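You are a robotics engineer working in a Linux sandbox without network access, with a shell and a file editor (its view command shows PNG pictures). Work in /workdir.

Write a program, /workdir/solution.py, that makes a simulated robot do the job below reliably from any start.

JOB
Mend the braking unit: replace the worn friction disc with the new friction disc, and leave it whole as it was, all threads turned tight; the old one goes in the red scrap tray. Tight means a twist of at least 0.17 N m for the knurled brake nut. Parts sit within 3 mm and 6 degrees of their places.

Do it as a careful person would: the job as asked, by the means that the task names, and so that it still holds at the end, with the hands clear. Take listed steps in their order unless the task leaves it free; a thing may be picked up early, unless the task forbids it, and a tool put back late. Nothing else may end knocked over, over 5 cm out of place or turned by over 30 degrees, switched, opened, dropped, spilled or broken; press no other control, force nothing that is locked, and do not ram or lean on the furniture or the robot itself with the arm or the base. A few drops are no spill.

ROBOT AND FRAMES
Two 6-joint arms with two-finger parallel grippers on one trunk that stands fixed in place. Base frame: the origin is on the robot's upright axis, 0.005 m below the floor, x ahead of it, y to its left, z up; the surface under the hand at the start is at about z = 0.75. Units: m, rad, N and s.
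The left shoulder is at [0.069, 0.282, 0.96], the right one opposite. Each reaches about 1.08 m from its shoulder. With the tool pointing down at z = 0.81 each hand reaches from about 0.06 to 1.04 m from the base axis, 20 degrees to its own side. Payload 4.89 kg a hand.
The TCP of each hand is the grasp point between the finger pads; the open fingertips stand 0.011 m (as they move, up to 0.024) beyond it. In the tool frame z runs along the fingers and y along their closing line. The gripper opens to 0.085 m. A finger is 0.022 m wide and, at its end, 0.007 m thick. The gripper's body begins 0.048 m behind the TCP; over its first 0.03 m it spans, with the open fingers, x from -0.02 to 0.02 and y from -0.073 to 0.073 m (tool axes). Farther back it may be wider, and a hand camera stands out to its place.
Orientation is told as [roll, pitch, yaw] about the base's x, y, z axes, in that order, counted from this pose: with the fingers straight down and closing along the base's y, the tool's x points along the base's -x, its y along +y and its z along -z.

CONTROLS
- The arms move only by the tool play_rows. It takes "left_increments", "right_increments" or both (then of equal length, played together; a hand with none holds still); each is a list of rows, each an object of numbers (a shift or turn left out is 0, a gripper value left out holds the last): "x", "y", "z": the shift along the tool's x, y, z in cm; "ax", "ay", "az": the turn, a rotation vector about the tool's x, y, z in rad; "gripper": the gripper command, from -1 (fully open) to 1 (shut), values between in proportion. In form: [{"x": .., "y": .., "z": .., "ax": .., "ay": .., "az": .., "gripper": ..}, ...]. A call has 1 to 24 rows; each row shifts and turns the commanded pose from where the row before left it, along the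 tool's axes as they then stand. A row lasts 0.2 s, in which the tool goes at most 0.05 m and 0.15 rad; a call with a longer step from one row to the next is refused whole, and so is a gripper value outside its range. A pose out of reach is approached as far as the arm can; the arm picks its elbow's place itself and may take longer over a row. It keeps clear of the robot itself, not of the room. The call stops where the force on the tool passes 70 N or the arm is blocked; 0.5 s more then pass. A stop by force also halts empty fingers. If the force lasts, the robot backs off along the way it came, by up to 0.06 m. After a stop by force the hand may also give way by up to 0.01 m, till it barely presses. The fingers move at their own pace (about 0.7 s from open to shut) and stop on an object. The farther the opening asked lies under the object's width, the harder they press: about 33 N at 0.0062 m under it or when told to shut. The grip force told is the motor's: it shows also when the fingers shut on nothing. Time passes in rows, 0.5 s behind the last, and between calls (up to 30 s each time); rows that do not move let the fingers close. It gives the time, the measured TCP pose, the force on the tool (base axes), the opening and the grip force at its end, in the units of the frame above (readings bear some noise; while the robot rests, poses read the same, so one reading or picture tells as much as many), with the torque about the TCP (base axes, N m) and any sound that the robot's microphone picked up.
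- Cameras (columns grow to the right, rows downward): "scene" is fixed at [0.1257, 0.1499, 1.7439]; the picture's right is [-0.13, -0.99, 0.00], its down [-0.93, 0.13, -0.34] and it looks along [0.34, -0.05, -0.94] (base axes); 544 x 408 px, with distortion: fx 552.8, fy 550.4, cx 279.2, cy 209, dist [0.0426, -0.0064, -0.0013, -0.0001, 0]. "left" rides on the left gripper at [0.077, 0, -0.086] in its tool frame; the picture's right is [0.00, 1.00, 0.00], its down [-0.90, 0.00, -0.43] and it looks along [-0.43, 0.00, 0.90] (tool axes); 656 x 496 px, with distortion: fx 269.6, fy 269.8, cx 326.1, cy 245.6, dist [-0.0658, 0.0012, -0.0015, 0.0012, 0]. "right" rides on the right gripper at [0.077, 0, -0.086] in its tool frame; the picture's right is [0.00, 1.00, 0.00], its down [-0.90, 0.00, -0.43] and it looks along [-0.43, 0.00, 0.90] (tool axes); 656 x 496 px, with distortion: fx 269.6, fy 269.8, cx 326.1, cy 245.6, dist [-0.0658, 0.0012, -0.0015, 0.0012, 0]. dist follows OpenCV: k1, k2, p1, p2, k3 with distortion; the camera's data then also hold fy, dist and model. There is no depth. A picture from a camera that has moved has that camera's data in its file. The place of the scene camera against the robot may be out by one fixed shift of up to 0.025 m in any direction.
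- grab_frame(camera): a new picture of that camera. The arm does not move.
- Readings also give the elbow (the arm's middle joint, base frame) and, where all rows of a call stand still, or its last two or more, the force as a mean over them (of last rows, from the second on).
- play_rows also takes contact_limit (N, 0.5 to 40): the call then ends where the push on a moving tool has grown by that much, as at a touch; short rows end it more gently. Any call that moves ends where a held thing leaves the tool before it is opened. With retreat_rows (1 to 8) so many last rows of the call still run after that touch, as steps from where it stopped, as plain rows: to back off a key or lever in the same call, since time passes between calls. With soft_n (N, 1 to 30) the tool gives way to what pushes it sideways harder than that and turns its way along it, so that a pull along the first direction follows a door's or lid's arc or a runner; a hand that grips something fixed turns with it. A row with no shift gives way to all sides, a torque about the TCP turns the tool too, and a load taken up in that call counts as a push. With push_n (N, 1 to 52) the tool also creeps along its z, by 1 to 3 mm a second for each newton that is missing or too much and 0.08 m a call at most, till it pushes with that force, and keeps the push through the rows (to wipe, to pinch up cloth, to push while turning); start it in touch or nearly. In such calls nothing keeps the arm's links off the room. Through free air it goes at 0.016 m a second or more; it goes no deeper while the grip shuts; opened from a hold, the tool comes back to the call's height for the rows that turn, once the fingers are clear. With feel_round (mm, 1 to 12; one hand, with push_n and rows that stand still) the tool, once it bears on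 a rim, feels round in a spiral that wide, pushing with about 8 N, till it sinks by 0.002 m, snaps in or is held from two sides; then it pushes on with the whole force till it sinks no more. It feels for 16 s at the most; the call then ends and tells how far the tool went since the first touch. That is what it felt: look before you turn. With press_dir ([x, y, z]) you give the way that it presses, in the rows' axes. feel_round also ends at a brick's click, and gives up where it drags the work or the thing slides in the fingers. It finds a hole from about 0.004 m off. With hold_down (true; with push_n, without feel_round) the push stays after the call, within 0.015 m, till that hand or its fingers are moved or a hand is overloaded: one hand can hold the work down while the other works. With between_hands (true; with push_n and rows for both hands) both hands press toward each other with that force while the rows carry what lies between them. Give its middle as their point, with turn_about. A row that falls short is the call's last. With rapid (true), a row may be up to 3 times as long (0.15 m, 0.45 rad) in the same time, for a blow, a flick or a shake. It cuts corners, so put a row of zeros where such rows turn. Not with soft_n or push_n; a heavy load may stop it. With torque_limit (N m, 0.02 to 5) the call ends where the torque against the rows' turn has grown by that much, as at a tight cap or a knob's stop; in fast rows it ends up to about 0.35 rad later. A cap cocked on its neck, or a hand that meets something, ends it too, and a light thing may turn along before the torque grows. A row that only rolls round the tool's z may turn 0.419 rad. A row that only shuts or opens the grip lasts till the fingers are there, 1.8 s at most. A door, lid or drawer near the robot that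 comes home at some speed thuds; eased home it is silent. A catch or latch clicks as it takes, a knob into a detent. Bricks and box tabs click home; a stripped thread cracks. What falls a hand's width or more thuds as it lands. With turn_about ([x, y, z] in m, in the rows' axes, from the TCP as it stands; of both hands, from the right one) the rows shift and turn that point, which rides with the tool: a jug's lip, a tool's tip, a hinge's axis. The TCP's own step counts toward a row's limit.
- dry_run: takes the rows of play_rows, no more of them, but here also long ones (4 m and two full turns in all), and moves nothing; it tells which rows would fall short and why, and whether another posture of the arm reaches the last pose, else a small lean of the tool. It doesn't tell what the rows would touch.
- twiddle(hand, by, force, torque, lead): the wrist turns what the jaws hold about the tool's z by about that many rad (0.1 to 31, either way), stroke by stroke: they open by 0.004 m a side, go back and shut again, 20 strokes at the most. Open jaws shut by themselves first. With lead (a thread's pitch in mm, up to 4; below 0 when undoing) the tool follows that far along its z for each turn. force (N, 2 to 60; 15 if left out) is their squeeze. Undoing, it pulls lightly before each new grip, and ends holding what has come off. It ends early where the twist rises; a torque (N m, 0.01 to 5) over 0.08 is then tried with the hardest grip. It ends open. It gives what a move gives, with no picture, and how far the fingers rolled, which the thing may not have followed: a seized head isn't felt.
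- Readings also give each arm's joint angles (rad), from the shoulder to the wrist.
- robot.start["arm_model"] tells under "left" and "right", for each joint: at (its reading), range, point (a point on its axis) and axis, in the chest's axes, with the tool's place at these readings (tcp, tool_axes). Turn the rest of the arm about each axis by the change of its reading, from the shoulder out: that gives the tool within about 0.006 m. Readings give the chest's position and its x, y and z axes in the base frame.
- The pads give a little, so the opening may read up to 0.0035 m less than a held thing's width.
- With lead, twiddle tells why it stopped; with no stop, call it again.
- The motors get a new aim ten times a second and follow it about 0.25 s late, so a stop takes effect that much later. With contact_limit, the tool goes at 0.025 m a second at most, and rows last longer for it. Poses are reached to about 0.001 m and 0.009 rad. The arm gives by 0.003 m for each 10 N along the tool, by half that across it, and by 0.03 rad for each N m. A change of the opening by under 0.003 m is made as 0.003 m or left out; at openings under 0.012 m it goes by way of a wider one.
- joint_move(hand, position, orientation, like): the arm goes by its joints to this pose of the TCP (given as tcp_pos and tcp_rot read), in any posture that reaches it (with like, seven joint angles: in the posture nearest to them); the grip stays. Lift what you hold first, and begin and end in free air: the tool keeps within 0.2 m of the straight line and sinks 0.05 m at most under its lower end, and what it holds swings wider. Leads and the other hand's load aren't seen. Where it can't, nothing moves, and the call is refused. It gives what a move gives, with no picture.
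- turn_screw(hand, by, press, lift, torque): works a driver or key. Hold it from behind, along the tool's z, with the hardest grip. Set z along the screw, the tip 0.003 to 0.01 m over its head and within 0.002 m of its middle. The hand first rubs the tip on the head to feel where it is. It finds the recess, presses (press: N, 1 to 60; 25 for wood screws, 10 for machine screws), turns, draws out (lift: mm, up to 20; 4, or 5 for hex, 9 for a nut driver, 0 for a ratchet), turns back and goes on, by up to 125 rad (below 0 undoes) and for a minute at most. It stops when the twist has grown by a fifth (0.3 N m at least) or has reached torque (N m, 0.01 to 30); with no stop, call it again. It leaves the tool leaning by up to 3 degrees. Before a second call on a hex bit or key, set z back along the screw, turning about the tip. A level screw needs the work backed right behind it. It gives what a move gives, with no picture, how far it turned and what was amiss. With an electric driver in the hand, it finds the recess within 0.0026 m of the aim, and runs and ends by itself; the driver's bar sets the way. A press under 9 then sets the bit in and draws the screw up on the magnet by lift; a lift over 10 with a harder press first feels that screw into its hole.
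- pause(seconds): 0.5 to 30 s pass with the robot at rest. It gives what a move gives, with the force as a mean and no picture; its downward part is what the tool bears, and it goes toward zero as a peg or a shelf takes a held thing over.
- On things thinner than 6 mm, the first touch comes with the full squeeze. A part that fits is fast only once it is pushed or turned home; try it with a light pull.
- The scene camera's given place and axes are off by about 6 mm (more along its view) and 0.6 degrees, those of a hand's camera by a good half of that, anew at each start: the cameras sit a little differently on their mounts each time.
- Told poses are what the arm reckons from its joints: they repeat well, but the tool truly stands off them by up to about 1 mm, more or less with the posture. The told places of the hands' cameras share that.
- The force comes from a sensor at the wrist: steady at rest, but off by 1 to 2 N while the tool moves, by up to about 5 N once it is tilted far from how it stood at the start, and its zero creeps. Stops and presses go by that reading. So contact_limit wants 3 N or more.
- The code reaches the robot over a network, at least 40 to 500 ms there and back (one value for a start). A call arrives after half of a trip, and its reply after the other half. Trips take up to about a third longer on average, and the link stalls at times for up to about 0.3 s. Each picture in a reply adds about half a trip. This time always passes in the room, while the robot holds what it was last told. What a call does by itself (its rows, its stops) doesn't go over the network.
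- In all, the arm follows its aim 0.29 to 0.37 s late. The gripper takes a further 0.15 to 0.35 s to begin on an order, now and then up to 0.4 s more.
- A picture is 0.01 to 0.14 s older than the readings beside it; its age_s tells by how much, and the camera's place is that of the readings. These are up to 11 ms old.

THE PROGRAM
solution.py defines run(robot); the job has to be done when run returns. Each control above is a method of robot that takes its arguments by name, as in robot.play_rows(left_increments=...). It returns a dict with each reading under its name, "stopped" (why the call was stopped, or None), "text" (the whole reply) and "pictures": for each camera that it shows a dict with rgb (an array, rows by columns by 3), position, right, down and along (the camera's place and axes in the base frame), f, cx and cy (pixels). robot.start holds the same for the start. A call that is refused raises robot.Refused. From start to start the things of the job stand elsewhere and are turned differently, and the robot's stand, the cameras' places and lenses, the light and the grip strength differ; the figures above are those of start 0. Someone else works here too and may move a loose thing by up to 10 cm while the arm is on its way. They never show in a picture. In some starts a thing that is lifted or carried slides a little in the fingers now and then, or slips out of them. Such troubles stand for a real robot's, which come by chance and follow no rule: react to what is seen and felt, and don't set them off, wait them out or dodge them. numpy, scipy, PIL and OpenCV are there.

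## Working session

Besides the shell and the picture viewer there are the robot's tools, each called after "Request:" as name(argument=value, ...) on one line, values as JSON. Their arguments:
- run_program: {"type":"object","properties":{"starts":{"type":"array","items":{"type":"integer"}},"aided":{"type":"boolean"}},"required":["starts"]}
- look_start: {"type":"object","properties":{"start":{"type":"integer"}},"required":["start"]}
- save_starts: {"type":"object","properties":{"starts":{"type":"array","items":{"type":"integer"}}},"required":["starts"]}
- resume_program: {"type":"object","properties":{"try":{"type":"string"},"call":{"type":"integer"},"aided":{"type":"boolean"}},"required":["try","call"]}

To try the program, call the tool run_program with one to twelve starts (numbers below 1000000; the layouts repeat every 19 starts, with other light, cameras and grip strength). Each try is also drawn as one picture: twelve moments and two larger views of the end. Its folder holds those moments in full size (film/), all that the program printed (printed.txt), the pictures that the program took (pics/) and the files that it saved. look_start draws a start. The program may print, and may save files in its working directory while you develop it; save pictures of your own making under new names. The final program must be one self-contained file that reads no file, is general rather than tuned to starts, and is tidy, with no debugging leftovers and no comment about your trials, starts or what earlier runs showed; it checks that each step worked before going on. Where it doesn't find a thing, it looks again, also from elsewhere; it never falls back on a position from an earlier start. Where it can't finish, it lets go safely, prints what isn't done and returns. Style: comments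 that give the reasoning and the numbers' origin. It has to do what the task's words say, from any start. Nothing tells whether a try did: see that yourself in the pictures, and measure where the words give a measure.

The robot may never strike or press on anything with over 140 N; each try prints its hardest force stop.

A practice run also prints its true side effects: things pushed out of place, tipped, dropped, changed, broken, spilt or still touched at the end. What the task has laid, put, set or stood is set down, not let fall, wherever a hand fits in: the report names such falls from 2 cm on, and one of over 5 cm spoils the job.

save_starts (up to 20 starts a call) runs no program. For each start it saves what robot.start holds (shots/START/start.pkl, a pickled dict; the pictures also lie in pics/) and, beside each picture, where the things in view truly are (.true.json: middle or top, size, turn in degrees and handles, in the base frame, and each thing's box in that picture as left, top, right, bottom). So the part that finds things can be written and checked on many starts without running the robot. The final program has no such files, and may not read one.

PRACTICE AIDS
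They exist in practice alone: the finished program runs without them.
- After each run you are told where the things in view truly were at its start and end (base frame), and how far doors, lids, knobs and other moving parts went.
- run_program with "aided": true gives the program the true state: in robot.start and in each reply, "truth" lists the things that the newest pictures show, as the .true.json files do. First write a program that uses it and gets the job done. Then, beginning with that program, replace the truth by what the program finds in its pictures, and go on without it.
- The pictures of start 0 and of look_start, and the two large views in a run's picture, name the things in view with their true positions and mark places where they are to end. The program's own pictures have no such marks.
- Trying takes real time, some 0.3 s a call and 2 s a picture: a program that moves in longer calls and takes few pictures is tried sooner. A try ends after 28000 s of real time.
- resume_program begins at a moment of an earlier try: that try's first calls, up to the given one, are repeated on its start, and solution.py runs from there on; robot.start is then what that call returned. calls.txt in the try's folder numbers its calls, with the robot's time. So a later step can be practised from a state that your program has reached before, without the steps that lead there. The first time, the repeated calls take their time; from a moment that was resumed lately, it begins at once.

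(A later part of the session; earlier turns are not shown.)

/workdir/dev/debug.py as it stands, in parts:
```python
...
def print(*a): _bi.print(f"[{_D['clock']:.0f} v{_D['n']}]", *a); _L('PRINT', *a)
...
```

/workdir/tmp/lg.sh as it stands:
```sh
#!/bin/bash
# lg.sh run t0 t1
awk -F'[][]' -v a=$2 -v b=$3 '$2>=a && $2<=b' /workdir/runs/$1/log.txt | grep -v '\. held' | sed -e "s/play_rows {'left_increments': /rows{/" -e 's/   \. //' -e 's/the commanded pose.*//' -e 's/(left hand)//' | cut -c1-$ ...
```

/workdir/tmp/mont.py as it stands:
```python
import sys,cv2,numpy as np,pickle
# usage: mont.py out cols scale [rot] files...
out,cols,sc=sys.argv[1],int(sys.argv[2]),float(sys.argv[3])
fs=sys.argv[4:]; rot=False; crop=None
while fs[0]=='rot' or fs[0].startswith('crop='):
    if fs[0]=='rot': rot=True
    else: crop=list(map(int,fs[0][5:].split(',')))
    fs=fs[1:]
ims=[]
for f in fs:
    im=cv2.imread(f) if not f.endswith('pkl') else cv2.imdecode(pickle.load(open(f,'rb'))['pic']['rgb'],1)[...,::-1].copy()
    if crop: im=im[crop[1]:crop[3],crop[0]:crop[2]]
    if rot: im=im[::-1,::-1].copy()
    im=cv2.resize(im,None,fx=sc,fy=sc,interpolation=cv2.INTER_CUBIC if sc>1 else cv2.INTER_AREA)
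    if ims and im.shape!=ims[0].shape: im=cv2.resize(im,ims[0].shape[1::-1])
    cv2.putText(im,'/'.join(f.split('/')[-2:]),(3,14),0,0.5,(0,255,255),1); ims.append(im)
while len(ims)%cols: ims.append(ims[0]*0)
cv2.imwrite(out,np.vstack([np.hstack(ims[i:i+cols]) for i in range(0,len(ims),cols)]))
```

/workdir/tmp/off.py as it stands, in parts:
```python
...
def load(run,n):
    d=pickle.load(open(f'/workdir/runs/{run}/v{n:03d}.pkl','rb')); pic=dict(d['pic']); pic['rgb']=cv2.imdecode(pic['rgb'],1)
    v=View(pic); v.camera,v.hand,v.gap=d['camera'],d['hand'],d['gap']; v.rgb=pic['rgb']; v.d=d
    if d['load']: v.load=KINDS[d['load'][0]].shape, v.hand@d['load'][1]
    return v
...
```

```bash
cd /workdir; tmp/lg.sh 019_start61 640 830 260
```

```text
[641] rows{5, 'contact_limit': 8} [0.4418, 0.1069, 0.8471] [0.005, 0.002, -0.285] F [-0.1, 0.5, 0.2] Tz 0.0 gap 0.0425 0.0 q6 0.131 
[642] rows{1} [0.4417, 0.1069, 0.8472] [0.005, 0.002, -0.285] F [-0.4, 0.4, -0.1] Tz 0.0 gap 0.0276 34.5 q6 0.131 
[645] rows{8, 'contact_limit': 20} [0.4412, 0.1069, 0.8872] [0.005, 0.002, -0.285] F [-0.5, -0.3, -0.5] Tz -0.02 gap 0.0276 33.9 q6 0.131 
[645] placing the worn disc 1 hand [ 0.3067 -0.3941  0.7847] y-64.1 t0.0 part [ 0.3066 -0.3939  0.7502] y145.9 t0.0
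[647] rows{2} [0.4411, 0.1071, 0.903] [0.005, 0.002, -0.285] F [-0.9, 0.0, -1.8] Tz -0.03 gap 0.0276 33.9 q6 0.131 
[648] rows{5} [0.4078, -0.017, 0.903] [0.009, 0.007, -0.489] F [-0.6, 0.8, -0.2] Tz 0.0 gap 0.0357 0.0 q6 0.171 
[650] rows{3} [0.4081, -0.0166, 0.9031] [0.007, 0.005, -0.487] F [-0.1, 0.6, -0.5] Tz -0.02 gap 0.0 27.6 q6 0.169 
[650] PRINT HARNESS drop ('the worn disc', False) hand from unit [-0.033 -0.123  0.156]
[650] PRINT put the worn disc in the scrap tray: the worn disc has slipped out of the fingers
[652] rows{1} [0.4081, -0.0166, 0.9031] [0.007, 0.005, -0.487] F [-0.1, 0.4, -0.4] Tz 0.0 gap 0.0121 0.1 q6 0.169 
[654] rows{5, 'contact_limit': 15} [0.4081, -0.0165, 0.9276] [0.007, 0.005, -0.487] F [-0.1, -0.4, -0.6] Tz -0.02 gap 0.0121 0.0 q6 0.169 
[656] rows{1} [0.4081, -0.0165, 0.9276] [0.007, 0.005, -0.487] F [-0.4, -0.3, -0.4] Tz -0.02 gap 0.0707 0.2 q6 0.169 
[659] rows{12} [0.3069, -0.3935, 0.9291] [-0.003, -0.002, 0.386] F [-0.1, 0.3, -0.2] Tz -0.01 gap 0.0707 0.1 q6 1.504 
[659]   view v058 ['locate', 'inspect']
[663] rows{16} [0.3069, -0.3935, 0.9279] [-0.005, -0.002, -1.122] F [-0.7, 0.2, -0.3] Tz 0.0 gap 0.0707 0.1 q6 -0.007 
[663]   view v059 ['locate', 'inspect']
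[667] rows{16} [0.3069, -0.3941, 0.9272] [-0.002, 0.002, -2.614] F [-0.7, -0.1, -0.6] Tz 0.0 gap 0.0707 0.0 q6 -1.496 
[667]   view v060 ['locate', 'inspect']
[667] inspect the scrap tray True [ 0.3069 -0.3935  0.7456] y-36.3 t0.0 [0.91, 0.84, 0.9] ERR [ 0.9  0.5 -0.9] yaw -0.3 truetilt 0
[673] rows{22} [0.441, 0.1062, 0.9279] [0.004, -0.001, -0.413] F [-0.2, -0.6, 0.1] Tz 0.0 gap 0.0707 0.0 q6 0.002 
[673]   view v061 ['take_off', 'locate_unit']
[673] unit True [0.4416 0.1069 0.7467] y-166.1 t0.0 q [0.83] ERR [ 0.6 -0.1  0.7] yaw -0.1 truetilt 0
[673] seated the worn disc False [0.11] ERR [86.6 76.9 58.7] yaw -25.1 truetilt 16
[677] rows{14} [0.4085, -0.0162, 0.9285] [0.0, 0.007, 0.843] F [-0.1, 0.3, 0.1] Tz 0.0 gap 0.0707 0.1 q6 1.496 
[677]   view v062 ['locate', 'inspect']
[681] rows{16} [0.4079, -0.0163, 0.9267] [0.004, -0.003, -0.651] F [-0.7, 0.2, 0.0] Tz 0.0 gap 0.0707 0.0 q6 0.005 
[681]   view v063 ['locate', 'inspect']
[685] rows{16} [0.4076, -0.0161, 0.927] [-0.003, 0.002, -2.157] F [-0.5, 0.6, -0.5] Tz -0.01 gap 0.0707 0.0 q6 -1.501 
[685]   view v064 ['locate', 'inspect']
[685] search the worn disc [('[0.3596 0.0312 0.7555] y161.6 t16.8', [0.89, 0.89, 0.95], 'ERR [1.8 0.5 1. ] yaw 2.6 truetilt 16')]
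[713] rows{3} [0.3567, 0.0311, 0.9279] [0.002, 0.0, -2.145] F [-0.2, -0.3, -0.5] Tz 0.01 gap 0.0707 0.1 q6 -1.503 
[714] rows{5} [0.3574, 0.0307, 0.8925] [0.0, 0.0, -2.145] F [-0.8, 0.6, 0.2] Tz 0.01 gap 0.0707 0.1 q6 -1.503 
[714]   view v065 ['locate', 'inspect']
[719] rows{16} [0.3573, 0.0307, 0.8926] [0.0, -0.002, -0.64] F [-0.9, 0.4, 0.4] Tz -0.01 gap 0.0707 0.0 q6 0.002 
[719]   view v066 ['locate', 'inspect']
[723] rows{16} [0.3573, 0.0306, 0.8926] [0.002, -0.001, 0.857] F [-0.9, 0.2, -0.4] Tz -0.01 gap 0.0707 0.0 q6 1.499 
[723]   view v067 ['locate', 'inspect']
[723] search the worn disc [('[0.3589 0.0311 0.7552] y160.9 t16.7', [0.96, 0.89, 0.87], 'ERR [1.1 0.3 0.7] yaw 1.9 truetilt 16')]
[723] inspect the worn disc True [0.3589 0.0311 0.7552] y160.9 t16.7 [0.96, 0.89, 0.87] ERR [1.1 0.3 0.7] yaw 1.9 truetilt 16
[723] grasp the worn disc [0.     0.     0.0344] y155.2 t0.0 0.028 hand [0.3493 0.0284 0.7881] y-43.9 t16.7 room 0.0119
[752] rows{1} [0.3573, 0.0306, 0.8926] [0.002, -0.001, 0.857] F [-0.9, 0.1, -0.4] Tz 0.0 gap 0.0415 0.0 q6 1.499 
[753] rows{1} [0.3572, 0.0307, 0.8948] [0.002, -0.001, 0.857] F [-1.1, 0.0, -0.3] Tz 0.0 gap 0.0415 0.0 q6 1.499 
[757] rows{16} [0.3411, 0.0265, 0.8951] [0.253, -0.139, -0.787] F [-0.1, 1.1, -1.3] Tz -0.08 gap 0.0415 0.0 q6 0.012 
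[759] rows{6} [0.3412, 0.0263, 0.8144] [0.253, -0.139, -0.785] F [0.1, 0.3, -1.0] Tz -0.02 gap 0.0415 0.0 q6 0.014 
[759]   view v068 ['take_off', 'pick']
[761] rows{6, 'contact_limit': 8} [0.3493, 0.0286, 0.788] [0.253, -0.139, -0.785] F [-0.8, 1.1, -1.7] Tz -0.06 gap 0.0415 0.0 q6 -0.003 
[763] rows{1} [0.3493, 0.0286, 0.7881] [0.253, -0.139, -0.785] F [-0.6, 1.4, -1.2] Tz -0.08 gap 0.0279 34.0 q6 -0.003 
[766] rows{8, 'contact_limit': 20} [0.3492, 0.0288, 0.8279] [0.253, -0.139, -0.785] F [-0.5, 0.5, -2.1] Tz -0.06 gap 0.0279 33.4 q6 -0.003 
[766] placing the worn disc 1 hand [ 0.3068 -0.3933  0.7848] y-64.1 t0.0 part [ 0.3069 -0.3935  0.7502] y140.8 t0.0
[768] rows{5} [0.349, 0.0289, 0.9098] [0.253, -0.139, -0.785] F [-1.1, 0.9, -3.0] Tz -0.08 gap 0.0279 33.7 q6 -0.003 
[772] rows{16} [0.3052, -0.393, 0.9094] [0.0, 0.0, -1.119] F [-0.8, 0.1, -1.2] Tz 0.01 gap 0.0279 34.0 q6 0.002 
[773] rows{3} [0.3052, -0.3931, 0.9028] [0.002, 0.0, -1.119] F [-0.2, 0.2, -0.4] Tz 0.01 gap 0.0279 34.0 q6 0.002 
[773]   view v069 ['attempt', 'scrap_worn_disc']
[773] placing the worn disc 1 hand [ 0.3068 -0.3933  0.7848] y-64.1 t0.0 part [ 0.3069 -0.3935  0.7502] y140.8 t0.0
[776] rows{7} [0.3066, -0.393, 0.8146] [0.002, 0.0, -1.119] F [-0.7, -0.4, -1.2] Tz -0.01 gap 0.0279 33.7 q6 0.0 
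[776]   view v070 ['scrap_worn_disc', 'set_down']
[776] grip the worn disc slid False [ 0.0001 -0.0001 -0.0347] y-155.4 t0.0 q [0.85] ERR [0.2 0.1 0.7] yaw -0.5 truetilt 0
[781] rows{17, 'contact_limit': 4} [0.3069, -0.3933, 0.7948] [0.002, 0.0, -1.119] F [-0.6, -0.7, -0.5] Tz 0.01 gap 0.0279 33.6 q6 0.0 
[782] rows{1, 'contact_limit': 6} [0.3069, -0.3933, 0.7949] [0.002, 0.0, -1.119] F [-0.7, -0.4, -0.4] Tz 0.01 gap 0.0279 33.6 q6 0.0 
[782] PRINT put the worn disc in the scrap tray: the place for the worn disc is not clear
[788] rows{19, 'contact_limit': 15} [0.307, -0.3932, 0.9251] [0.002, -0.002, -1.119] F [-0.8, -0.3, -0.8] Tz 0.01 gap 0.0279 33.5 q6 0.0 
[788] placing the worn disc 43 hand [ 0.4836 -0.0549  0.7808] y-36.1 t0.0 part [ 0.4836 -0.0551  0.7462] y168.5 t0.0
[792] rows{15} [0.4847, -0.0547, 0.9246] [0.003, 0.002, -0.631] F [-1.3, -0.2, -0.4] Tz 0.0 gap 0.0276 33.5 q6 0.0 
[794] rows{7} [0.4844, -0.0549, 0.8328] [0.003, 0.002, -0.631] F [-0.9, 0.0, -1.1] Tz 0.0 gap 0.0276 33.9 q6 0.0 
[794]   view v071 ['park', 'set_down']
[794] grip the worn disc slid True [ 0.0021  0.     -0.0352] y-155.1 t6.6 q [0.8] ERR [ 1.2 -0.6 -0.7] yaw -3.3 truetilt 7
[794] placing the worn disc 43 hand [ 0.4852 -0.0561  0.7814] y-36.1 t6.6 part [ 0.4836 -0.0551  0.7462] y168.8 t0.0
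[797] rows{5} [0.4847, -0.0561, 0.8116] [-0.012, 0.119, -0.632] F [-0.9, 0.0, 0.0] Tz 0.01 gap 0.0276 33.7 q6 -0.005 
[798] rows{17, 'contact_limit': 4} [0.4849, -0.0566, 0.8] [-0.012, 0.119, -0.632] F [-0.6, 0.8, -0.5] Tz 0.0 gap 0.0276 33.8 q6 -0.005 ["stopped in row 3 : the force on the tool changed by as much as was asked; 
[801] rows{16, 'contact_limit': 6} [0.4854, -0.0561, 0.7806] [-0.012, 0.119, -0.632] F [-0.9, 1.2, 1.3] Tz 0.04 gap 0.0276 33.5 q6 -0.007 ["stopped in row 12 : the force on the tool changed by as much as was asked; 
[803] rows{1} [0.4854, -0.0561, 0.7806] [-0.012, 0.119, -0.633] F [-0.4, 0.9, 0.6] Tz 0.04 gap 0.0415 0.0 q6 -0.007 
[804] rows{5} [0.4874, -0.058, 0.8015] [-0.012, 0.119, -0.632] F [-1.0, 0.7, 0.1] Tz 0.02 gap 0.0415 0.1 q6 -0.007 
[806] rows{1} [0.4874, -0.058, 0.8015] [-0.012, 0.119, -0.632] F [-1.0, 0.7, 0.3] Tz 0.03 gap 0.0536 0.2 q6 -0.007 
[810] rows{15, 'contact_limit': 15} [0.4866, -0.0575, 0.8934] [-0.012, 0.119, -0.633] F [-0.8, -0.1, -0.3] Tz -0.01 gap 0.0536 0.0 q6 -0.007 
[812] rows{1} [0.4866, -0.0575, 0.8934] [-0.012, 0.119, -0.632] F [-0.7, -0.1, -0.1] Tz 0.0 gap 0.0707 0.1 q6 -0.007 
[817] rows{20} [0.3052, -0.3923, 0.8918] [0.007, 0.003, -2.619] F [-0.5, -0.1, -0.2] Tz -0.02 gap 0.0707 0.0 q6 -1.499 
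[817]   view v072 ['locate', 'inspect']
[821] rows{16} [0.3077, -0.3936, 0.8927] [-0.003, 0.005, -1.122] F [-1.0, 0.6, 0.0] Tz -0.01 gap 0.0707 0.1 q6 -0.005 
[821]   view v073 ['locate', 'inspect']
[825] rows{16} [0.3065, -0.3938, 0.8919] [0.0, -0.005, 0.385] F [-0.1, 0.4, -0.1] Tz -0.01 gap 0.0707 0.1 q6 1.506 
[825]   view v074 ['locate', 'inspect']
[825] inspect the scrap tray True [ 0.3067 -0.3937  0.7456] y-36.2 t0.0 [0.87, 0.78, 0.9] ERR [ 0.7  0.3 -0.9] yaw -0.2 truetilt 0
[829] rows{15} [0.4419, 0.107, 0.8913] [0.0, -0.002, -0.414] F [-0.7, 0.2, -0.6] Tz 0.0 gap 0.0707 0.1 q6 -0.002 
[829]   view v075 ['take_off', 'locate_unit']
[829] unit True [0.4413 0.107  0.7467] y-166.1 t0.0 q [0.82] ERR [ 0.3 -0.   0.7] yaw -0.1 truetilt 0
[829] seated the worn disc False [0.15] ERR [-41.7 162.   66.7] yaw 21.9 truetilt 0
```

```bash
cd /workdir; python3 tmp/mont.py tmp/m.png 4 0.7 runs/019_start61/v0{58,59,61,63,64,65,66,67,68,69,70,72}.pkl
```

```text
(no output)
```

View /workdir/tmp/m.png

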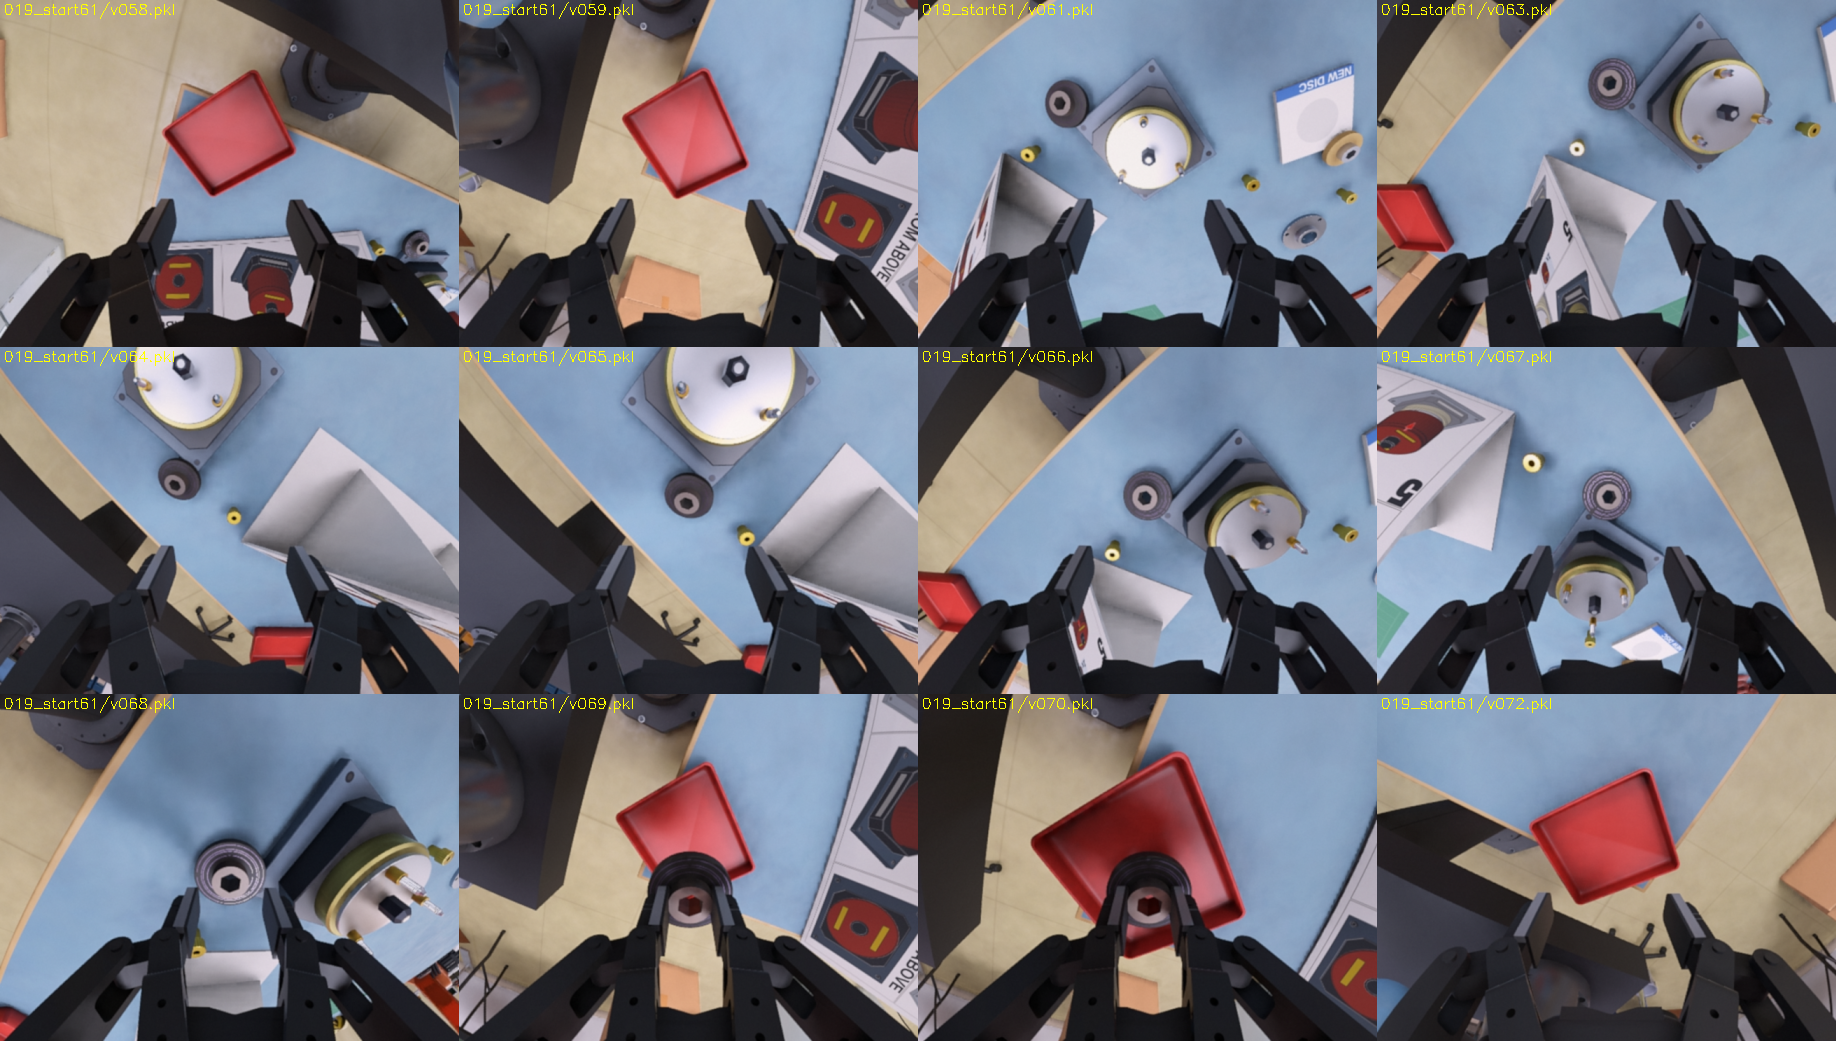

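```bash
cd /workdir; cat > tmp/hist.py <<'E'
import sys,pickle,glob,numpy as np
run=sys.argv[1]; names=sys.argv[2:]
last={}
for f in sorted(glob.glob(f'/workdir/runs/{run}/v*.pkl')):
    d=pickle.load(open(f,'rb'))
    for t in d['truth'] or []:
        if 'centre' in t and any(n in t['name'] for n in names):
            c=np.array(t['centre'])
            if t['name'] not in last or np.linalg.norm(c-last[t['name']][0])>0.003:
                print(f[-8:-4],round(d['clock']),t['name'],c,t.get('yaw'),t.get('tilt'),t.get('size'),'| last seen before', last.get(t['name'],(0,0))[1])
            last[t['name']]=(c,f[-8:-4])
E
for r in 61 59 71; do echo == $r; python3 tmp/hist.py 019_start$r tray leaflet; done
```

```text
== 61
v001 8 brake leaflet [0.712 0.014 0.879] -88.0 0 [0.42, 0.193, 0.265] | last seen before 0
v003 18 red scrap tray [ 0.541 -0.203  0.759] -91.0 0 [0.14, 0.12, 0.025] | last seen before 0
v045 583 brake leaflet [ 0.543 -0.382  0.904] -73.0 21 [0.42, 0.193, 0.265] | last seen before v044
v045 583 red scrap tray [ 0.41  -0.306  0.759] -73.0 0 [0.14, 0.12, 0.025] | last seen before v043
v046 588 brake leaflet [ 0.541 -0.354  0.879] -46.0 0 [0.42, 0.193, 0.265] | last seen before v045
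v046 588 red scrap tray [ 0.327 -0.364  0.759] -44.0 0 [0.14, 0.12, 0.025] | last seen before v045
v047 592 brake leaflet [ 0.519 -0.358  0.882] -36.0 2 [0.42, 0.193, 0.265] | last seen before v046
v047 592 red scrap tray [ 0.307 -0.392  0.759] -36.0 0 [0.14, 0.12, 0.025] | last seen before v046
v048 599 brake leaflet [ 0.52  -0.355  0.879] -36.0 0 [0.42, 0.193, 0.265] | last seen before v047
v057 634 brake leaflet [ 0.554 -0.244  0.879] -63.0 0 [0.42, 0.193, 0.265] | last seen before v056
v071 794 brake leaflet [ 0.614 -0.209  0.879] -79.0 0 [0.42, 0.193, 0.265] | last seen before v070
v072 817 brake leaflet [ 0.63  -0.21   0.879] -82.0 0 [0.42, 0.193, 0.265] | last seen before v071
== 59
v001 8 brake leaflet [0.93  0.002 0.88 ] -127.0 0 [0.42, 0.193, 0.265] | last seen before 0
v001 8 red scrap tray [ 0.602 -0.14   0.76 ] -113.0 0 [0.14, 0.12, 0.025] | last seen before 0
v033 440 red scrap tray [ 0.598 -0.192  0.76 ] -93.0 0 [0.14, 0.12, 0.025] | last seen before v032
== 71
v001 8 brake leaflet [0.885 0.108 0.884] -86.0 0 [0.42, 0.193, 0.265] | last seen before 0
v006 31 red scrap tray [ 0.719 -0.223  0.764] -108.0 0 [0.14, 0.12, 0.025] | last seen before 0
v062 752 brake leaflet [ 0.889 -0.041  0.884] -85.0 0 [0.42, 0.193, 0.265] | last seen before v061
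v194 2061 brake leaflet [ 0.89  -0.044  0.884] -85.0 0 [0.42, 0.193, 0.265] | last seen before v193
v195 2075 brake leaflet [ 0.866 -0.04   0.884] -78.0 0 [0.42, 0.193, 0.265] | last seen before v194
v196 2079 brake leaflet [ 0.873 -0.051  0.884] -80.0 0 [0.42, 0.193, 0.265] | last seen before v195
v205 2169 red scrap tray [ 0.716 -0.224  0.764] -107.0 0 [0.14, 0.12, 0.025] | last seen before v168
```

```bash
cd /workdir; tmp/lg.sh 019_start61 440 600 230; python3 tmp/mont.py tmp/m.png 4 0.7 runs/019_start61/v0{35,36,37,38,39,40,41,42,43,44,45,46}.pkl
```

```text
[441] rows{5, 'contact_limit': 20} [0.4339, 0.1081, 0.8752] [0.0, 0.007, -0.285] F [0.0, 0.3, -3.5] Tz -0.02 gap 0.0418 33.1 q6 0.133 
[441] placing the pressure plate 34 hand [0.348  0.2496 0.7774] y-7.0 t0.0 part [0.3553 0.2487 0.7467] y-157.0 t0.0
[442] rows{3} [0.4337, 0.1083, 0.8998] [0.0, 0.005, -0.284] F [-0.7, 0.7, -3.0] Tz -0.03 gap 0.0418 34.1 q6 0.133 
[444] rows{5} [0.3675, 0.2157, 0.8993] [-0.004, 0.0, -0.155] F [-0.2, 0.4, -0.3] Tz -0.01 gap 0.0496 0.1 q6 0.056 
[446] rows{3} [0.3675, 0.2155, 0.8993] [-0.002, 0.004, -0.157] F [0.0, 0.9, 0.0] Tz -0.01 gap 0.0 24.8 q6 0.058 
[446] PRINT HARNESS drop ('the pressure plate', False) hand from unit [-0.074  0.109  0.153]
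[446] PRINT take the pressure plate off: the pressure plate has slipped out of the fingers
[448] rows{1} [0.3675, 0.2155, 0.8992] [-0.002, 0.004, -0.157] F [0.0, 0.8, -0.2] Tz -0.01 gap 0.0121 0.0 q6 0.058 
[450] rows{5, 'contact_limit': 15} [0.3672, 0.2157, 0.9252] [-0.002, 0.002, -0.157] F [-1.3, -0.1, 0.1] Tz -0.03 gap 0.0121 0.0 q6 0.058 
[451] rows{5} [0.3674, 0.2155, 1.0666] [-0.002, 0.002, -0.157] F [-1.1, 0.4, -0.9] Tz -0.04 gap 0.0121 0.0 q6 0.058 
[453] rows{6} [0.3859, 0.131, 1.0667] [-0.002, 0.002, -0.412] F [-0.6, 0.0, 0.0] Tz -0.02 gap 0.0121 0.1 q6 0.0 
[453]   view v035 ['remove', 'look_for_room']
[456] rows{1} [0.3859, 0.1311, 1.0668] [-0.002, 0.002, -0.41] F [-0.6, 0.2, -0.2] Tz -0.01 gap 0.0701 0.0 q6 0.0 
[457] rows{3} [0.4413, 0.1067, 1.0666] [-0.002, 0.004, -0.412] F [-0.8, 0.3, -0.2] Tz -0.01 gap 0.0701 0.0 q6 0.0 
[459] rows{7} [0.4415, 0.1067, 0.9252] [-0.002, 0.002, -0.412] F [0.1, 0.4, 0.1] Tz 0.0 gap 0.0701 0.0 q6 0.0 
[459]   view v036 ['take_off', 'locate_unit']
[459] unit True [0.4415 0.1069 0.7467] y-166.0 t0.0 q [0.81] ERR [ 0.5 -0.1  0.7] yaw -0.0 truetilt 0
[459] seated the pressure plate False [0.58] ERR [ 17.5 -89.1  53.7] yaw -19.0 truetilt 32
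[464] rows{18} [0.3753, 0.2148, 0.9256] [-0.005, 0.002, 1.281] F [-0.3, 0.1, -0.6] Tz -0.02 gap 0.0701 0.1 q6 1.492 
[464]   view v037 ['locate', 'inspect']
[468] rows{16} [0.3746, 0.2141, 0.9255] [-0.002, 0.003, -0.206] F [-0.7, 0.3, -0.5] Tz -0.01 gap 0.0701 0.1 q6 0.007 
[468]   view v038 ['locate', 'inspect']
[472] rows{16} [0.3745, 0.2139, 0.9254] [-0.005, 0.003, -1.716] F [-1.1, 0.3, -0.2] Tz -0.01 gap 0.0701 0.0 q6 -1.497 
[472]   view v039 ['locate', 'inspect']
[472] search the pressure plate [('[0.4256 0.1916 0.77  ] y-145.2 t32.2', [0.79, 0.85, 0.85], 'ERR [0.5 0.2 0.6] yaw 1.8 truetilt 32')]
[504] rows{3} [0.4248, 0.1944, 0.9249] [0.0, 0.005, -1.741] F [-0.4, 0.4, -0.2] Tz -0.01 gap 0.0701 0.1 q6 -1.503 
[506] rows{5} [0.4247, 0.1945, 0.8919] [0.0, 0.003, -1.74] F [-0.8, 0.0, 0.3] Tz -0.01 gap 0.0701 0.1 q6 -1.503 
[506]   view v040 ['locate', 'inspect']
[510] rows{16} [0.4247, 0.1945, 0.8921] [0.002, 0.003, -0.241] F [-1.0, 0.2, 0.1] Tz -0.01 gap 0.0701 0.1 q6 -0.003 
[510]   view v041 ['locate', 'inspect']
[514] rows{16} [0.4243, 0.1946, 0.8922] [-0.003, 0.002, 1.265] F [-0.4, 0.5, 0.1] Tz -0.03 gap 0.0701 0.0 q6 1.501 
[514]   view v042 ['locate', 'inspect']
[514] search the pressure plate [('[0.4261 0.1918 0.7698] y-145.2 t32.2', [0.94, 0.87, 0.83], 'ERR [0.9 0.4 0.4] yaw 1.8 truetilt 32')]
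[514] inspect the pressure plate True [0.4261 0.1918 0.7698] y-145.2 t32.2 [0.94, 0.87, 0.83] ERR [0.9 0.4 0.4] yaw 1.8 truetilt 32
[514] grasp the pressure plate [-0.     -0.0001  0.0318] y84.1 t11.2 0.042 hand [0.4219 0.2083 0.7966] y-61.9 t21.5 room 0.0234
[546] rows{1} [0.4243, 0.1946, 0.8921] [-0.003, 0.002, 1.265] F [-0.3, 0.5, 0.1] Tz -0.02 gap 0.0561 0.2 q6 1.501 
[547] rows{1} [0.4243, 0.1944, 0.8955] [-0.003, 0.002, 1.265] F [-0.1, 0.2, -0.2] Tz -0.03 gap 0.0561 0.0 q6 1.501 
[552] rows{22} [0.4203, 0.2227, 0.8955] [-0.141, -0.346, -1.05] F [0.2, 0.1, -0.2] Tz -0.07 gap 0.0561 0.1 q6 -1.14 
[554] rows{5} [0.4203, 0.2226, 0.8335] [-0.141, -0.344, -1.049] F [0.1, 0.5, -0.6] Tz -0.07 gap 0.0561 0.0 q6 -1.14 
[554]   view v043 ['take_off', 'pick']
[557] rows{8, 'contact_limit': 8} [0.4213, 0.2087, 0.7967] [-0.141, -0.346, -1.049] F [0.3, 0.2, -0.3] Tz -0.07 gap 0.0561 0.1 q6 -1.094 
[559] rows{1} [0.4212, 0.2089, 0.7966] [-0.141, -0.344, -1.054] F [-0.6, 0.1, 0.0] Tz -0.06 gap 0.0415 33.6 q6 -1.101 
[561] rows{5, 'contact_limit': 20} [0.4214, 0.2081, 0.8192] [-0.141, -0.342, -1.056] F [-0.1, -0.6, -3.0] Tz -0.07 gap 0.0415 33.8 q6 -1.1 
[561] placing the pressure plate 36 hand [0.7269 0.3129 0.7792] y2.3 t11.2 part [0.7275 0.3129 0.7467] y-81.8 t0.0
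[563] rows{5} [0.4216, 0.2086, 0.9188] [-0.147, -0.347, -1.052] F [-0.9, -0.7, -4.0] Tz -0.03 gap 0.0415 34.0 q6 -1.103 
[566] rows{13} [0.7276, 0.3116, 0.9184] [-0.004, 0.197, 0.033] F [-1.1, -0.1, -2.1] Tz 0.0 gap 0.0415 32.8 q6 -0.005 
[568] rows{7} [0.7277, 0.3119, 0.809] [-0.006, 0.197, 0.033] F [-1.1, 0.4, -2.1] Tz 0.03 gap 0.0415 33.5 q6 -0.007 
[568]   view v044 ['park', 'set_down']
[568] grip the pressure plate slid False [ 0.0065 -0.     -0.0318] y-84.1 t11.3 q [0.81] ERR [ 1.1 -0.3  0.5] yaw -0.1 truetilt 0
[572] rows{17, 'contact_limit': 4} [0.7273, 0.3115, 0.7788] [-0.004, 0.197, 0.033] F [-0.7, -0.9, -1.3] Tz 0.0 gap 0.0415 34.1 q6 -0.005 ["stopped in row 12 : the force on the tool changed by as much as was asked; 
[573] rows{1} [0.7274, 0.3115, 0.7789] [-0.006, 0.197, 0.033] F [-0.7, -0.8, 1.0] Tz -0.01 gap 0.0552 0.0 q6 -0.007 
[575] rows{5} [0.7315, 0.3119, 0.8009] [-0.006, 0.197, 0.033] F [0.1, -0.1, 0.0] Tz -0.01 gap 0.0552 0.0 q6 -0.007 
[575] === done take the pressure plate off real 890
[576] rows{1} [0.7315, 0.3118, 0.8008] [-0.006, 0.197, 0.033] F [0.2, -0.6, 0.2] Tz -0.02 gap 0.0704 0.0 q6 -0.007 
[578] rows{4} [0.7311, 0.3118, 0.8942] [-0.006, 0.197, 0.033] F [-1.1, 0.0, 1.0] Tz -0.01 gap 0.0704 0.0 q6 -0.005 
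[583] rows{23} [0.542, -0.2036, 0.8915] [-0.002, -0.002, -2.241] F [0.2, 0.5, 0.0] Tz 0.0 gap 0.0704 0.1 q6 -1.499 
[583]   view v045 ['locate', 'inspect']
[588] rows{16} [0.5414, -0.2033, 0.8922] [0.002, 0.002, -0.744] F [-0.3, 0.3, -0.5] Tz -0.02 gap 0.0704 0.1 q6 -0.002 
[588]   view v046 ['locate', 'inspect']
[592] rows{16} [0.5422, -0.2024, 0.892] [-0.007, 0.0, 0.752] F [-0.2, -0.1, -1.0] Tz -0.02 gap 0.0704 0.0 q6 1.494 
[592]   view v047 ['locate', 'inspect']
[592] search the scrap tray []
[592] inspect the scrap tray False
[594] rows{6} [0.5418, -0.2034, 1.0671] [-0.007, 0.0, 0.754] F [-0.8, 0.4, 0.0] Tz -0.01 gap 0.0704 0.0 q6 1.496 
[599] rows{17} [0.5013, -0.2493, 1.0664] [0.005, 0.007, -0.81] F [-0.6, -0.2, -0.3] Tz -0.02 gap 0.0704 0.1 q6 0.012 
[599]   view v048 ['locate', 'survey']
```

View /workdir/tmp/m.png

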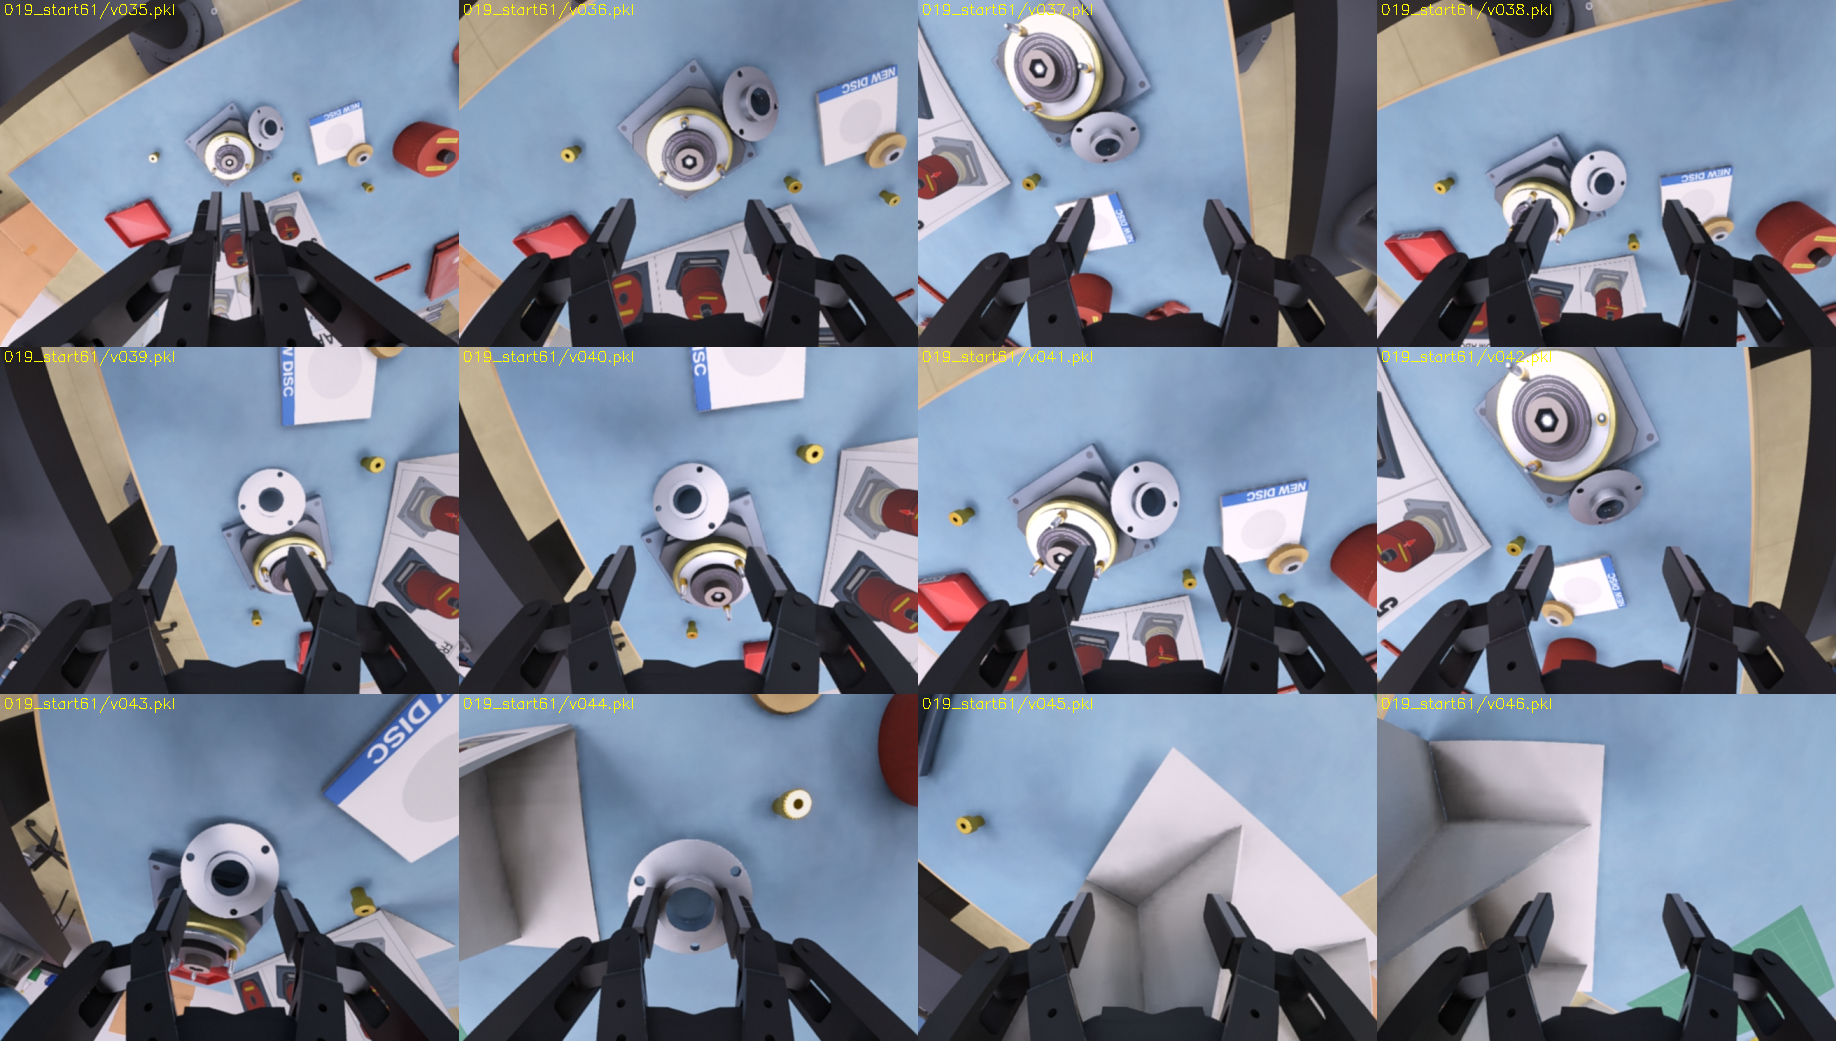

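```bash
cd /workdir; tmp/lg.sh 019_start71 700 756 200 | grep -v 'view v'; echo; tmp/lg.sh 019_start71 2040 2080 200| grep -v 'view v'; echo; tmp/lg.sh 019_start59 425 441 200
```

```text
[710] rows{5} [0.8543, 0.4887, 0.8978] [-0.005, 0.002, 1.751] F [-0.1, -0.5, 0.3] Tz 0.0 gap 0.07 0.0 q6 1.496 
[714] rows{16} [0.8542, 0.4884, 0.8974] [0.002, 0.003, 0.26] F [-0.1, -0.1, 0.0] Tz 0.0 gap 0.07 0.1 q6 0.005 
[718] rows{16} [0.8541, 0.4884, 0.8971] [-0.003, 0.0, -1.243] F [-0.4, -0.7, 0.7] Tz 0.0 gap 0.07 0.1 q6 -1.497 
[718] inspect the pressure plate True [0.8539 0.4886 0.7516] y14.3 t0.0 [0.84, 0.92, 0.84] ERR [-0.1 -0.4  0.6] yaw 0.3 truetilt 0
[718] grasp the pressure plate [0.     0.     0.0304] y0.0 t0.0 0.042 hand [0.8539 0.4886 0.782 ] y14.3 t0.0 room 0.0109
[721] rows{1} [0.8541, 0.4884, 0.8972] [-0.003, 0.0, -1.243] F [-0.4, -0.5, 0.5] Tz 0.0 gap 0.056 0.0 q6 -1.497 
[724] rows{14} [0.8534, 0.4887, 0.8969] [0.0, 0.005, 0.253] F [-0.6, 0.0, -0.5] Tz 0.0 gap 0.056 0.0 q6 -0.003 
[726] rows{6} [0.8534, 0.4885, 0.8054] [0.0, 0.004, 0.251] F [0.2, -0.6, -0.4] Tz 0.01 gap 0.056 0.1 q6 -0.003 
[728] rows{5, 'contact_limit': 8} [0.8534, 0.4887, 0.7816] [0.0, 0.005, 0.251] F [0.2, -0.1, 0.0] Tz 0.0 gap 0.056 0.2 q6 -0.003 
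[731] rows{1} [0.8534, 0.4887, 0.7816] [0.0, 0.004, 0.251] F [-0.1, -1.4, 2.8] Tz 0.01 gap 0.042 38.4 q6 -0.003 
[732] rows{4, 'contact_limit': 20} [0.853, 0.4886, 0.7935] [0.0, 0.005, 0.251] F [0.2, 0.0, -2.3] Tz -0.01 gap 0.042 39.1 q6 -0.005 
[732] placing the pressure plate 55 hand [0.8982 0.4977 0.782 ] y14.5 t0.0 part [0.8986 0.4978 0.7517] y14.5 t0.0
[734] rows{5} [0.854, 0.4886, 0.9037] [0.0, 0.005, 0.251] F [0.7, 0.0, -3.6] Tz -0.01 gap 0.042 38.5 q6 -0.003 
[735] rows{3} [0.8973, 0.4973, 0.9033] [0.0, 0.005, 0.251] F [-0.1, -0.1, -3.0] Tz 0.0 gap 0.042 39.1 q6 -0.002 
[738] rows{7} [0.8976, 0.4977, 0.8112] [0.0, 0.004, 0.251] F [-0.1, 0.0, -2.8] Tz 0.02 gap 0.042 38.7 q6 -0.002 
[738] grip the pressure plate slid False [ 0.0003  0.0001 -0.0304] y-0.1 t0.0 q [0.79] ERR [-0.5 -0.1  1. ] yaw 0.3 truetilt 0
[741] rows{17, 'contact_limit': 4} [0.8976, 0.498, 0.7819] [0.0, 0.005, 0.251] F [0.0, -0.2, -1.9] Tz 0.0 gap 0.042 38.8 q6 -0.002 ["stopped in row 12 : the force on the tool changed by as much as was
[743] rows{1} [0.8976, 0.498, 0.782] [0.0, 0.005, 0.251] F [-0.1, -0.4, 0.2] Tz 0.02 gap 0.0565 0.1 q6 -0.002 
[744] rows{5} [0.8976, 0.498, 0.8056] [0.0, 0.005, 0.251] F [0.2, 0.0, -0.6] Tz -0.01 gap 0.0565 0.1 q6 -0.002 
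[744] === done take the pressure plate off real 1165
[746] rows{1} [0.8976, 0.498, 0.8057] [0.0, 0.005, 0.26] F [0.4, 0.1, -0.4] Tz -0.01 gap 0.0705 0.0 q6 0.007 
[747] rows{4} [0.8973, 0.4979, 0.8977] [0.0, 0.004, 0.26] F [0.2, -0.7, -0.1] Tz -0.01 gap 0.0705 0.0 q6 0.007 
[752] rows{20} [0.7062, -0.2131, 0.8968] [0.004, -0.002, 0.876] F [0.1, 0.0, 0.5] Tz 0.02 gap 0.0705 0.0 q6 1.504 
[756] rows{16} [0.7029, -0.212, 0.8979] [-0.002, 0.0, -0.63] F [0.2, -0.7, -0.1] Tz -0.01 gap 0.0705 0.0 q6 -0.002 

[2040] rows{6} [0.7436, 0.3113, 1.0699] [-0.009, 0.106, -0.204] F [-0.3, -0.5, 0.0] Tz -0.02 gap 0.034 0.1 q6 -0.234 
[2042] rows{10} [0.7433, 0.31, 0.8068] [-0.007, 0.105, -0.204] F [-0.1, -0.2, -0.3] Tz -0.01 gap 0.034 0.0 q6 -0.232 
[2045] rows{6, 'contact_limit': 8} [0.7403, 0.3112, 0.7785] [-0.007, 0.105, -0.204] F [0.1, -0.3, -0.2] Tz 0.0 gap 0.034 0.1 q6 -0.234 
[2046] rows{1} [0.7403, 0.3112, 0.7786] [-0.007, 0.103, -0.204] F [0.3, -0.6, -0.1] Tz 0.01 gap 0.0192 38.3 q6 -0.234 
[2048] rows{4, 'contact_limit': 20} [0.7402, 0.3111, 0.7905] [-0.007, 0.103, -0.204] F [0.6, -0.1, -0.4] Tz -0.02 gap 0.0192 38.7 q6 -0.234 
[2048] placing nut 1 112 hand [0.8586 0.229  0.7789] y-169.0 t0.0 part [0.8776 0.2327 0.7613] y-118.4 t90.0
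[2052] rows{6} [0.7406, 0.3102, 0.9019] [-0.007, 0.105, -0.204] F [0.3, 0.1, -1.2] Tz -0.02 gap 0.0192 39.1 q6 -0.232 
[2058] rows{24} [0.8569, 0.2302, 0.9022] [0.002, 0.0, -2.906] F [0.0, 0.4, 0.1] Tz 0.0 gap 0.0192 38.7 q6 -2.836 
[2059] rows{1} [0.8584, 0.2295, 0.9013] [0.002, 0.0, -2.943] F [-0.4, 0.4, -0.4] Tz -0.01 gap 0.0192 39.1 q6 -2.873 
[2061] rows{7} [0.8586, 0.2296, 0.8093] [0.002, 0.0, -2.943] F [-0.2, 0.3, -1.1] Tz 0.0 gap 0.0192 38.9 q6 -2.873 
[2061] grip nut 1 slid False [-0.0199  0.0001 -0.0176] y50.6 t90.0 q [0.82] ERR [ 0.5 -0.4  0.9] yaw -0.0 truetilt 84
[2064] rows{17, 'contact_limit': 4} [0.8584, 0.2293, 0.7792] [0.002, 0.0, -2.943] F [-0.6, -0.4, 0.9] Tz 0.0 gap 0.0192 38.8 q6 -2.873 ["stopped in row 11 : the force on the tool changed by as much as
[2066] rows{1} [0.8584, 0.2293, 0.7792] [0.002, 0.0, -2.943] F [-0.1, -0.4, 0.2] Tz 0.0 gap 0.0333 0.1 q6 -2.873 
[2068] rows{5} [0.8584, 0.2293, 0.8069] [0.002, 0.0, -2.943] F [-0.2, 0.2, -0.8] Tz -0.02 gap 0.0333 0.0 q6 -2.873 
[2069] rows{1} [0.8584, 0.2293, 0.807] [0.002, 0.0, -2.952] F [0.1, 0.2, -1.0] Tz -0.02 gap 0.0705 0.1 q6 -2.882 
[2071] rows{4} [0.8589, 0.2296, 0.897] [0.002, 0.0, -2.95] F [0.2, 0.1, -0.4] Tz -0.01 gap 0.07 0.1 q6 -2.88 
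[2075] rows{15} [0.8636, 0.2295, 0.898] [0.001, -0.001, -1.572] F [-0.4, -0.7, -0.3] Tz 0.0 gap 0.07 0.0 q6 -1.503 
[2079] rows{16} [0.8633, 0.2301, 0.8969] [0.004, -0.002, -0.07] F [0.4, 0.1, 0.1] Tz -0.01 gap 0.0705 0.0 q6 0.0 

[425] rows{1} [0.6734, 0.0899, 0.8542] [0.005, 0.002, -0.159] F [-1.2, -1.3, 1.3] Tz 0.04 gap 0.042 33.9 q6 0.143 
[427] rows{5, 'contact_limit': 20} [0.6733, 0.09, 0.8766] [0.005, 0.002, -0.159] F [0.3, -0.8, -1.8] Tz -0.01 gap 0.042 33.7 q6 0.143 
[427] placing the pressure plate 12 hand [ 0.413  -0.1644  0.7792] y-47.5 t0.0 part [ 0.4079 -0.1587  0.7487] y-137.5 t0.0
[429] rows{3} [0.6737, 0.0899, 0.9014] [0.005, 0.002, -0.159] F [-0.1, -0.3, -2.7] Tz -0.02 gap 0.042 33.6 q6 0.143 
[431] rows{6} [0.5638, -0.0168, 0.9014] [0.004, 0.002, -0.441] F [-0.5, -0.1, 0.4] Tz 0.0 gap 0.0504 0.0 q6 0.072 
[433] rows{3} [0.5639, -0.0166, 0.9015] [0.002, 0.002, -0.441] F [-0.3, 0.0, 0.5] Tz 0.0 gap 0.0 26.7 q6 0.07 
[433] PRINT HARNESS drop ('the pressure plate', False) hand from unit [-0.102 -0.108  0.153]
[433] PRINT take the pressure plate off: the pressure plate has slipped out of the fingers
[434] rows{1} [0.5639, -0.0166, 0.9015] [0.002, 0.002, -0.441] F [-0.1, 0.2, 0.5] Tz 0.0 gap 0.012 0.0 q6 0.07 
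[436] rows{5, 'contact_limit': 15} [0.5637, -0.0171, 0.9285] [0.002, 0.002, -0.441] F [-1.3, -0.9, -0.5] Tz -0.01 gap 0.012 0.1 q6 0.072 
[438] rows{5} [0.5639, -0.0166, 1.0692] [0.002, 0.002, -0.441] F [0.8, -0.6, 0.1] Tz -0.02 gap 0.012 0.0 q6 0.07 
[440] rows{7} [0.6095, 0.1091, 1.0687] [-0.005, 0.001, -0.302] F [0.1, -1.2, 0.8] Tz 0.0 gap 0.012 0.1 q6 -0.003 
[440]   view v033 ['remove', 'look_for_room']
```

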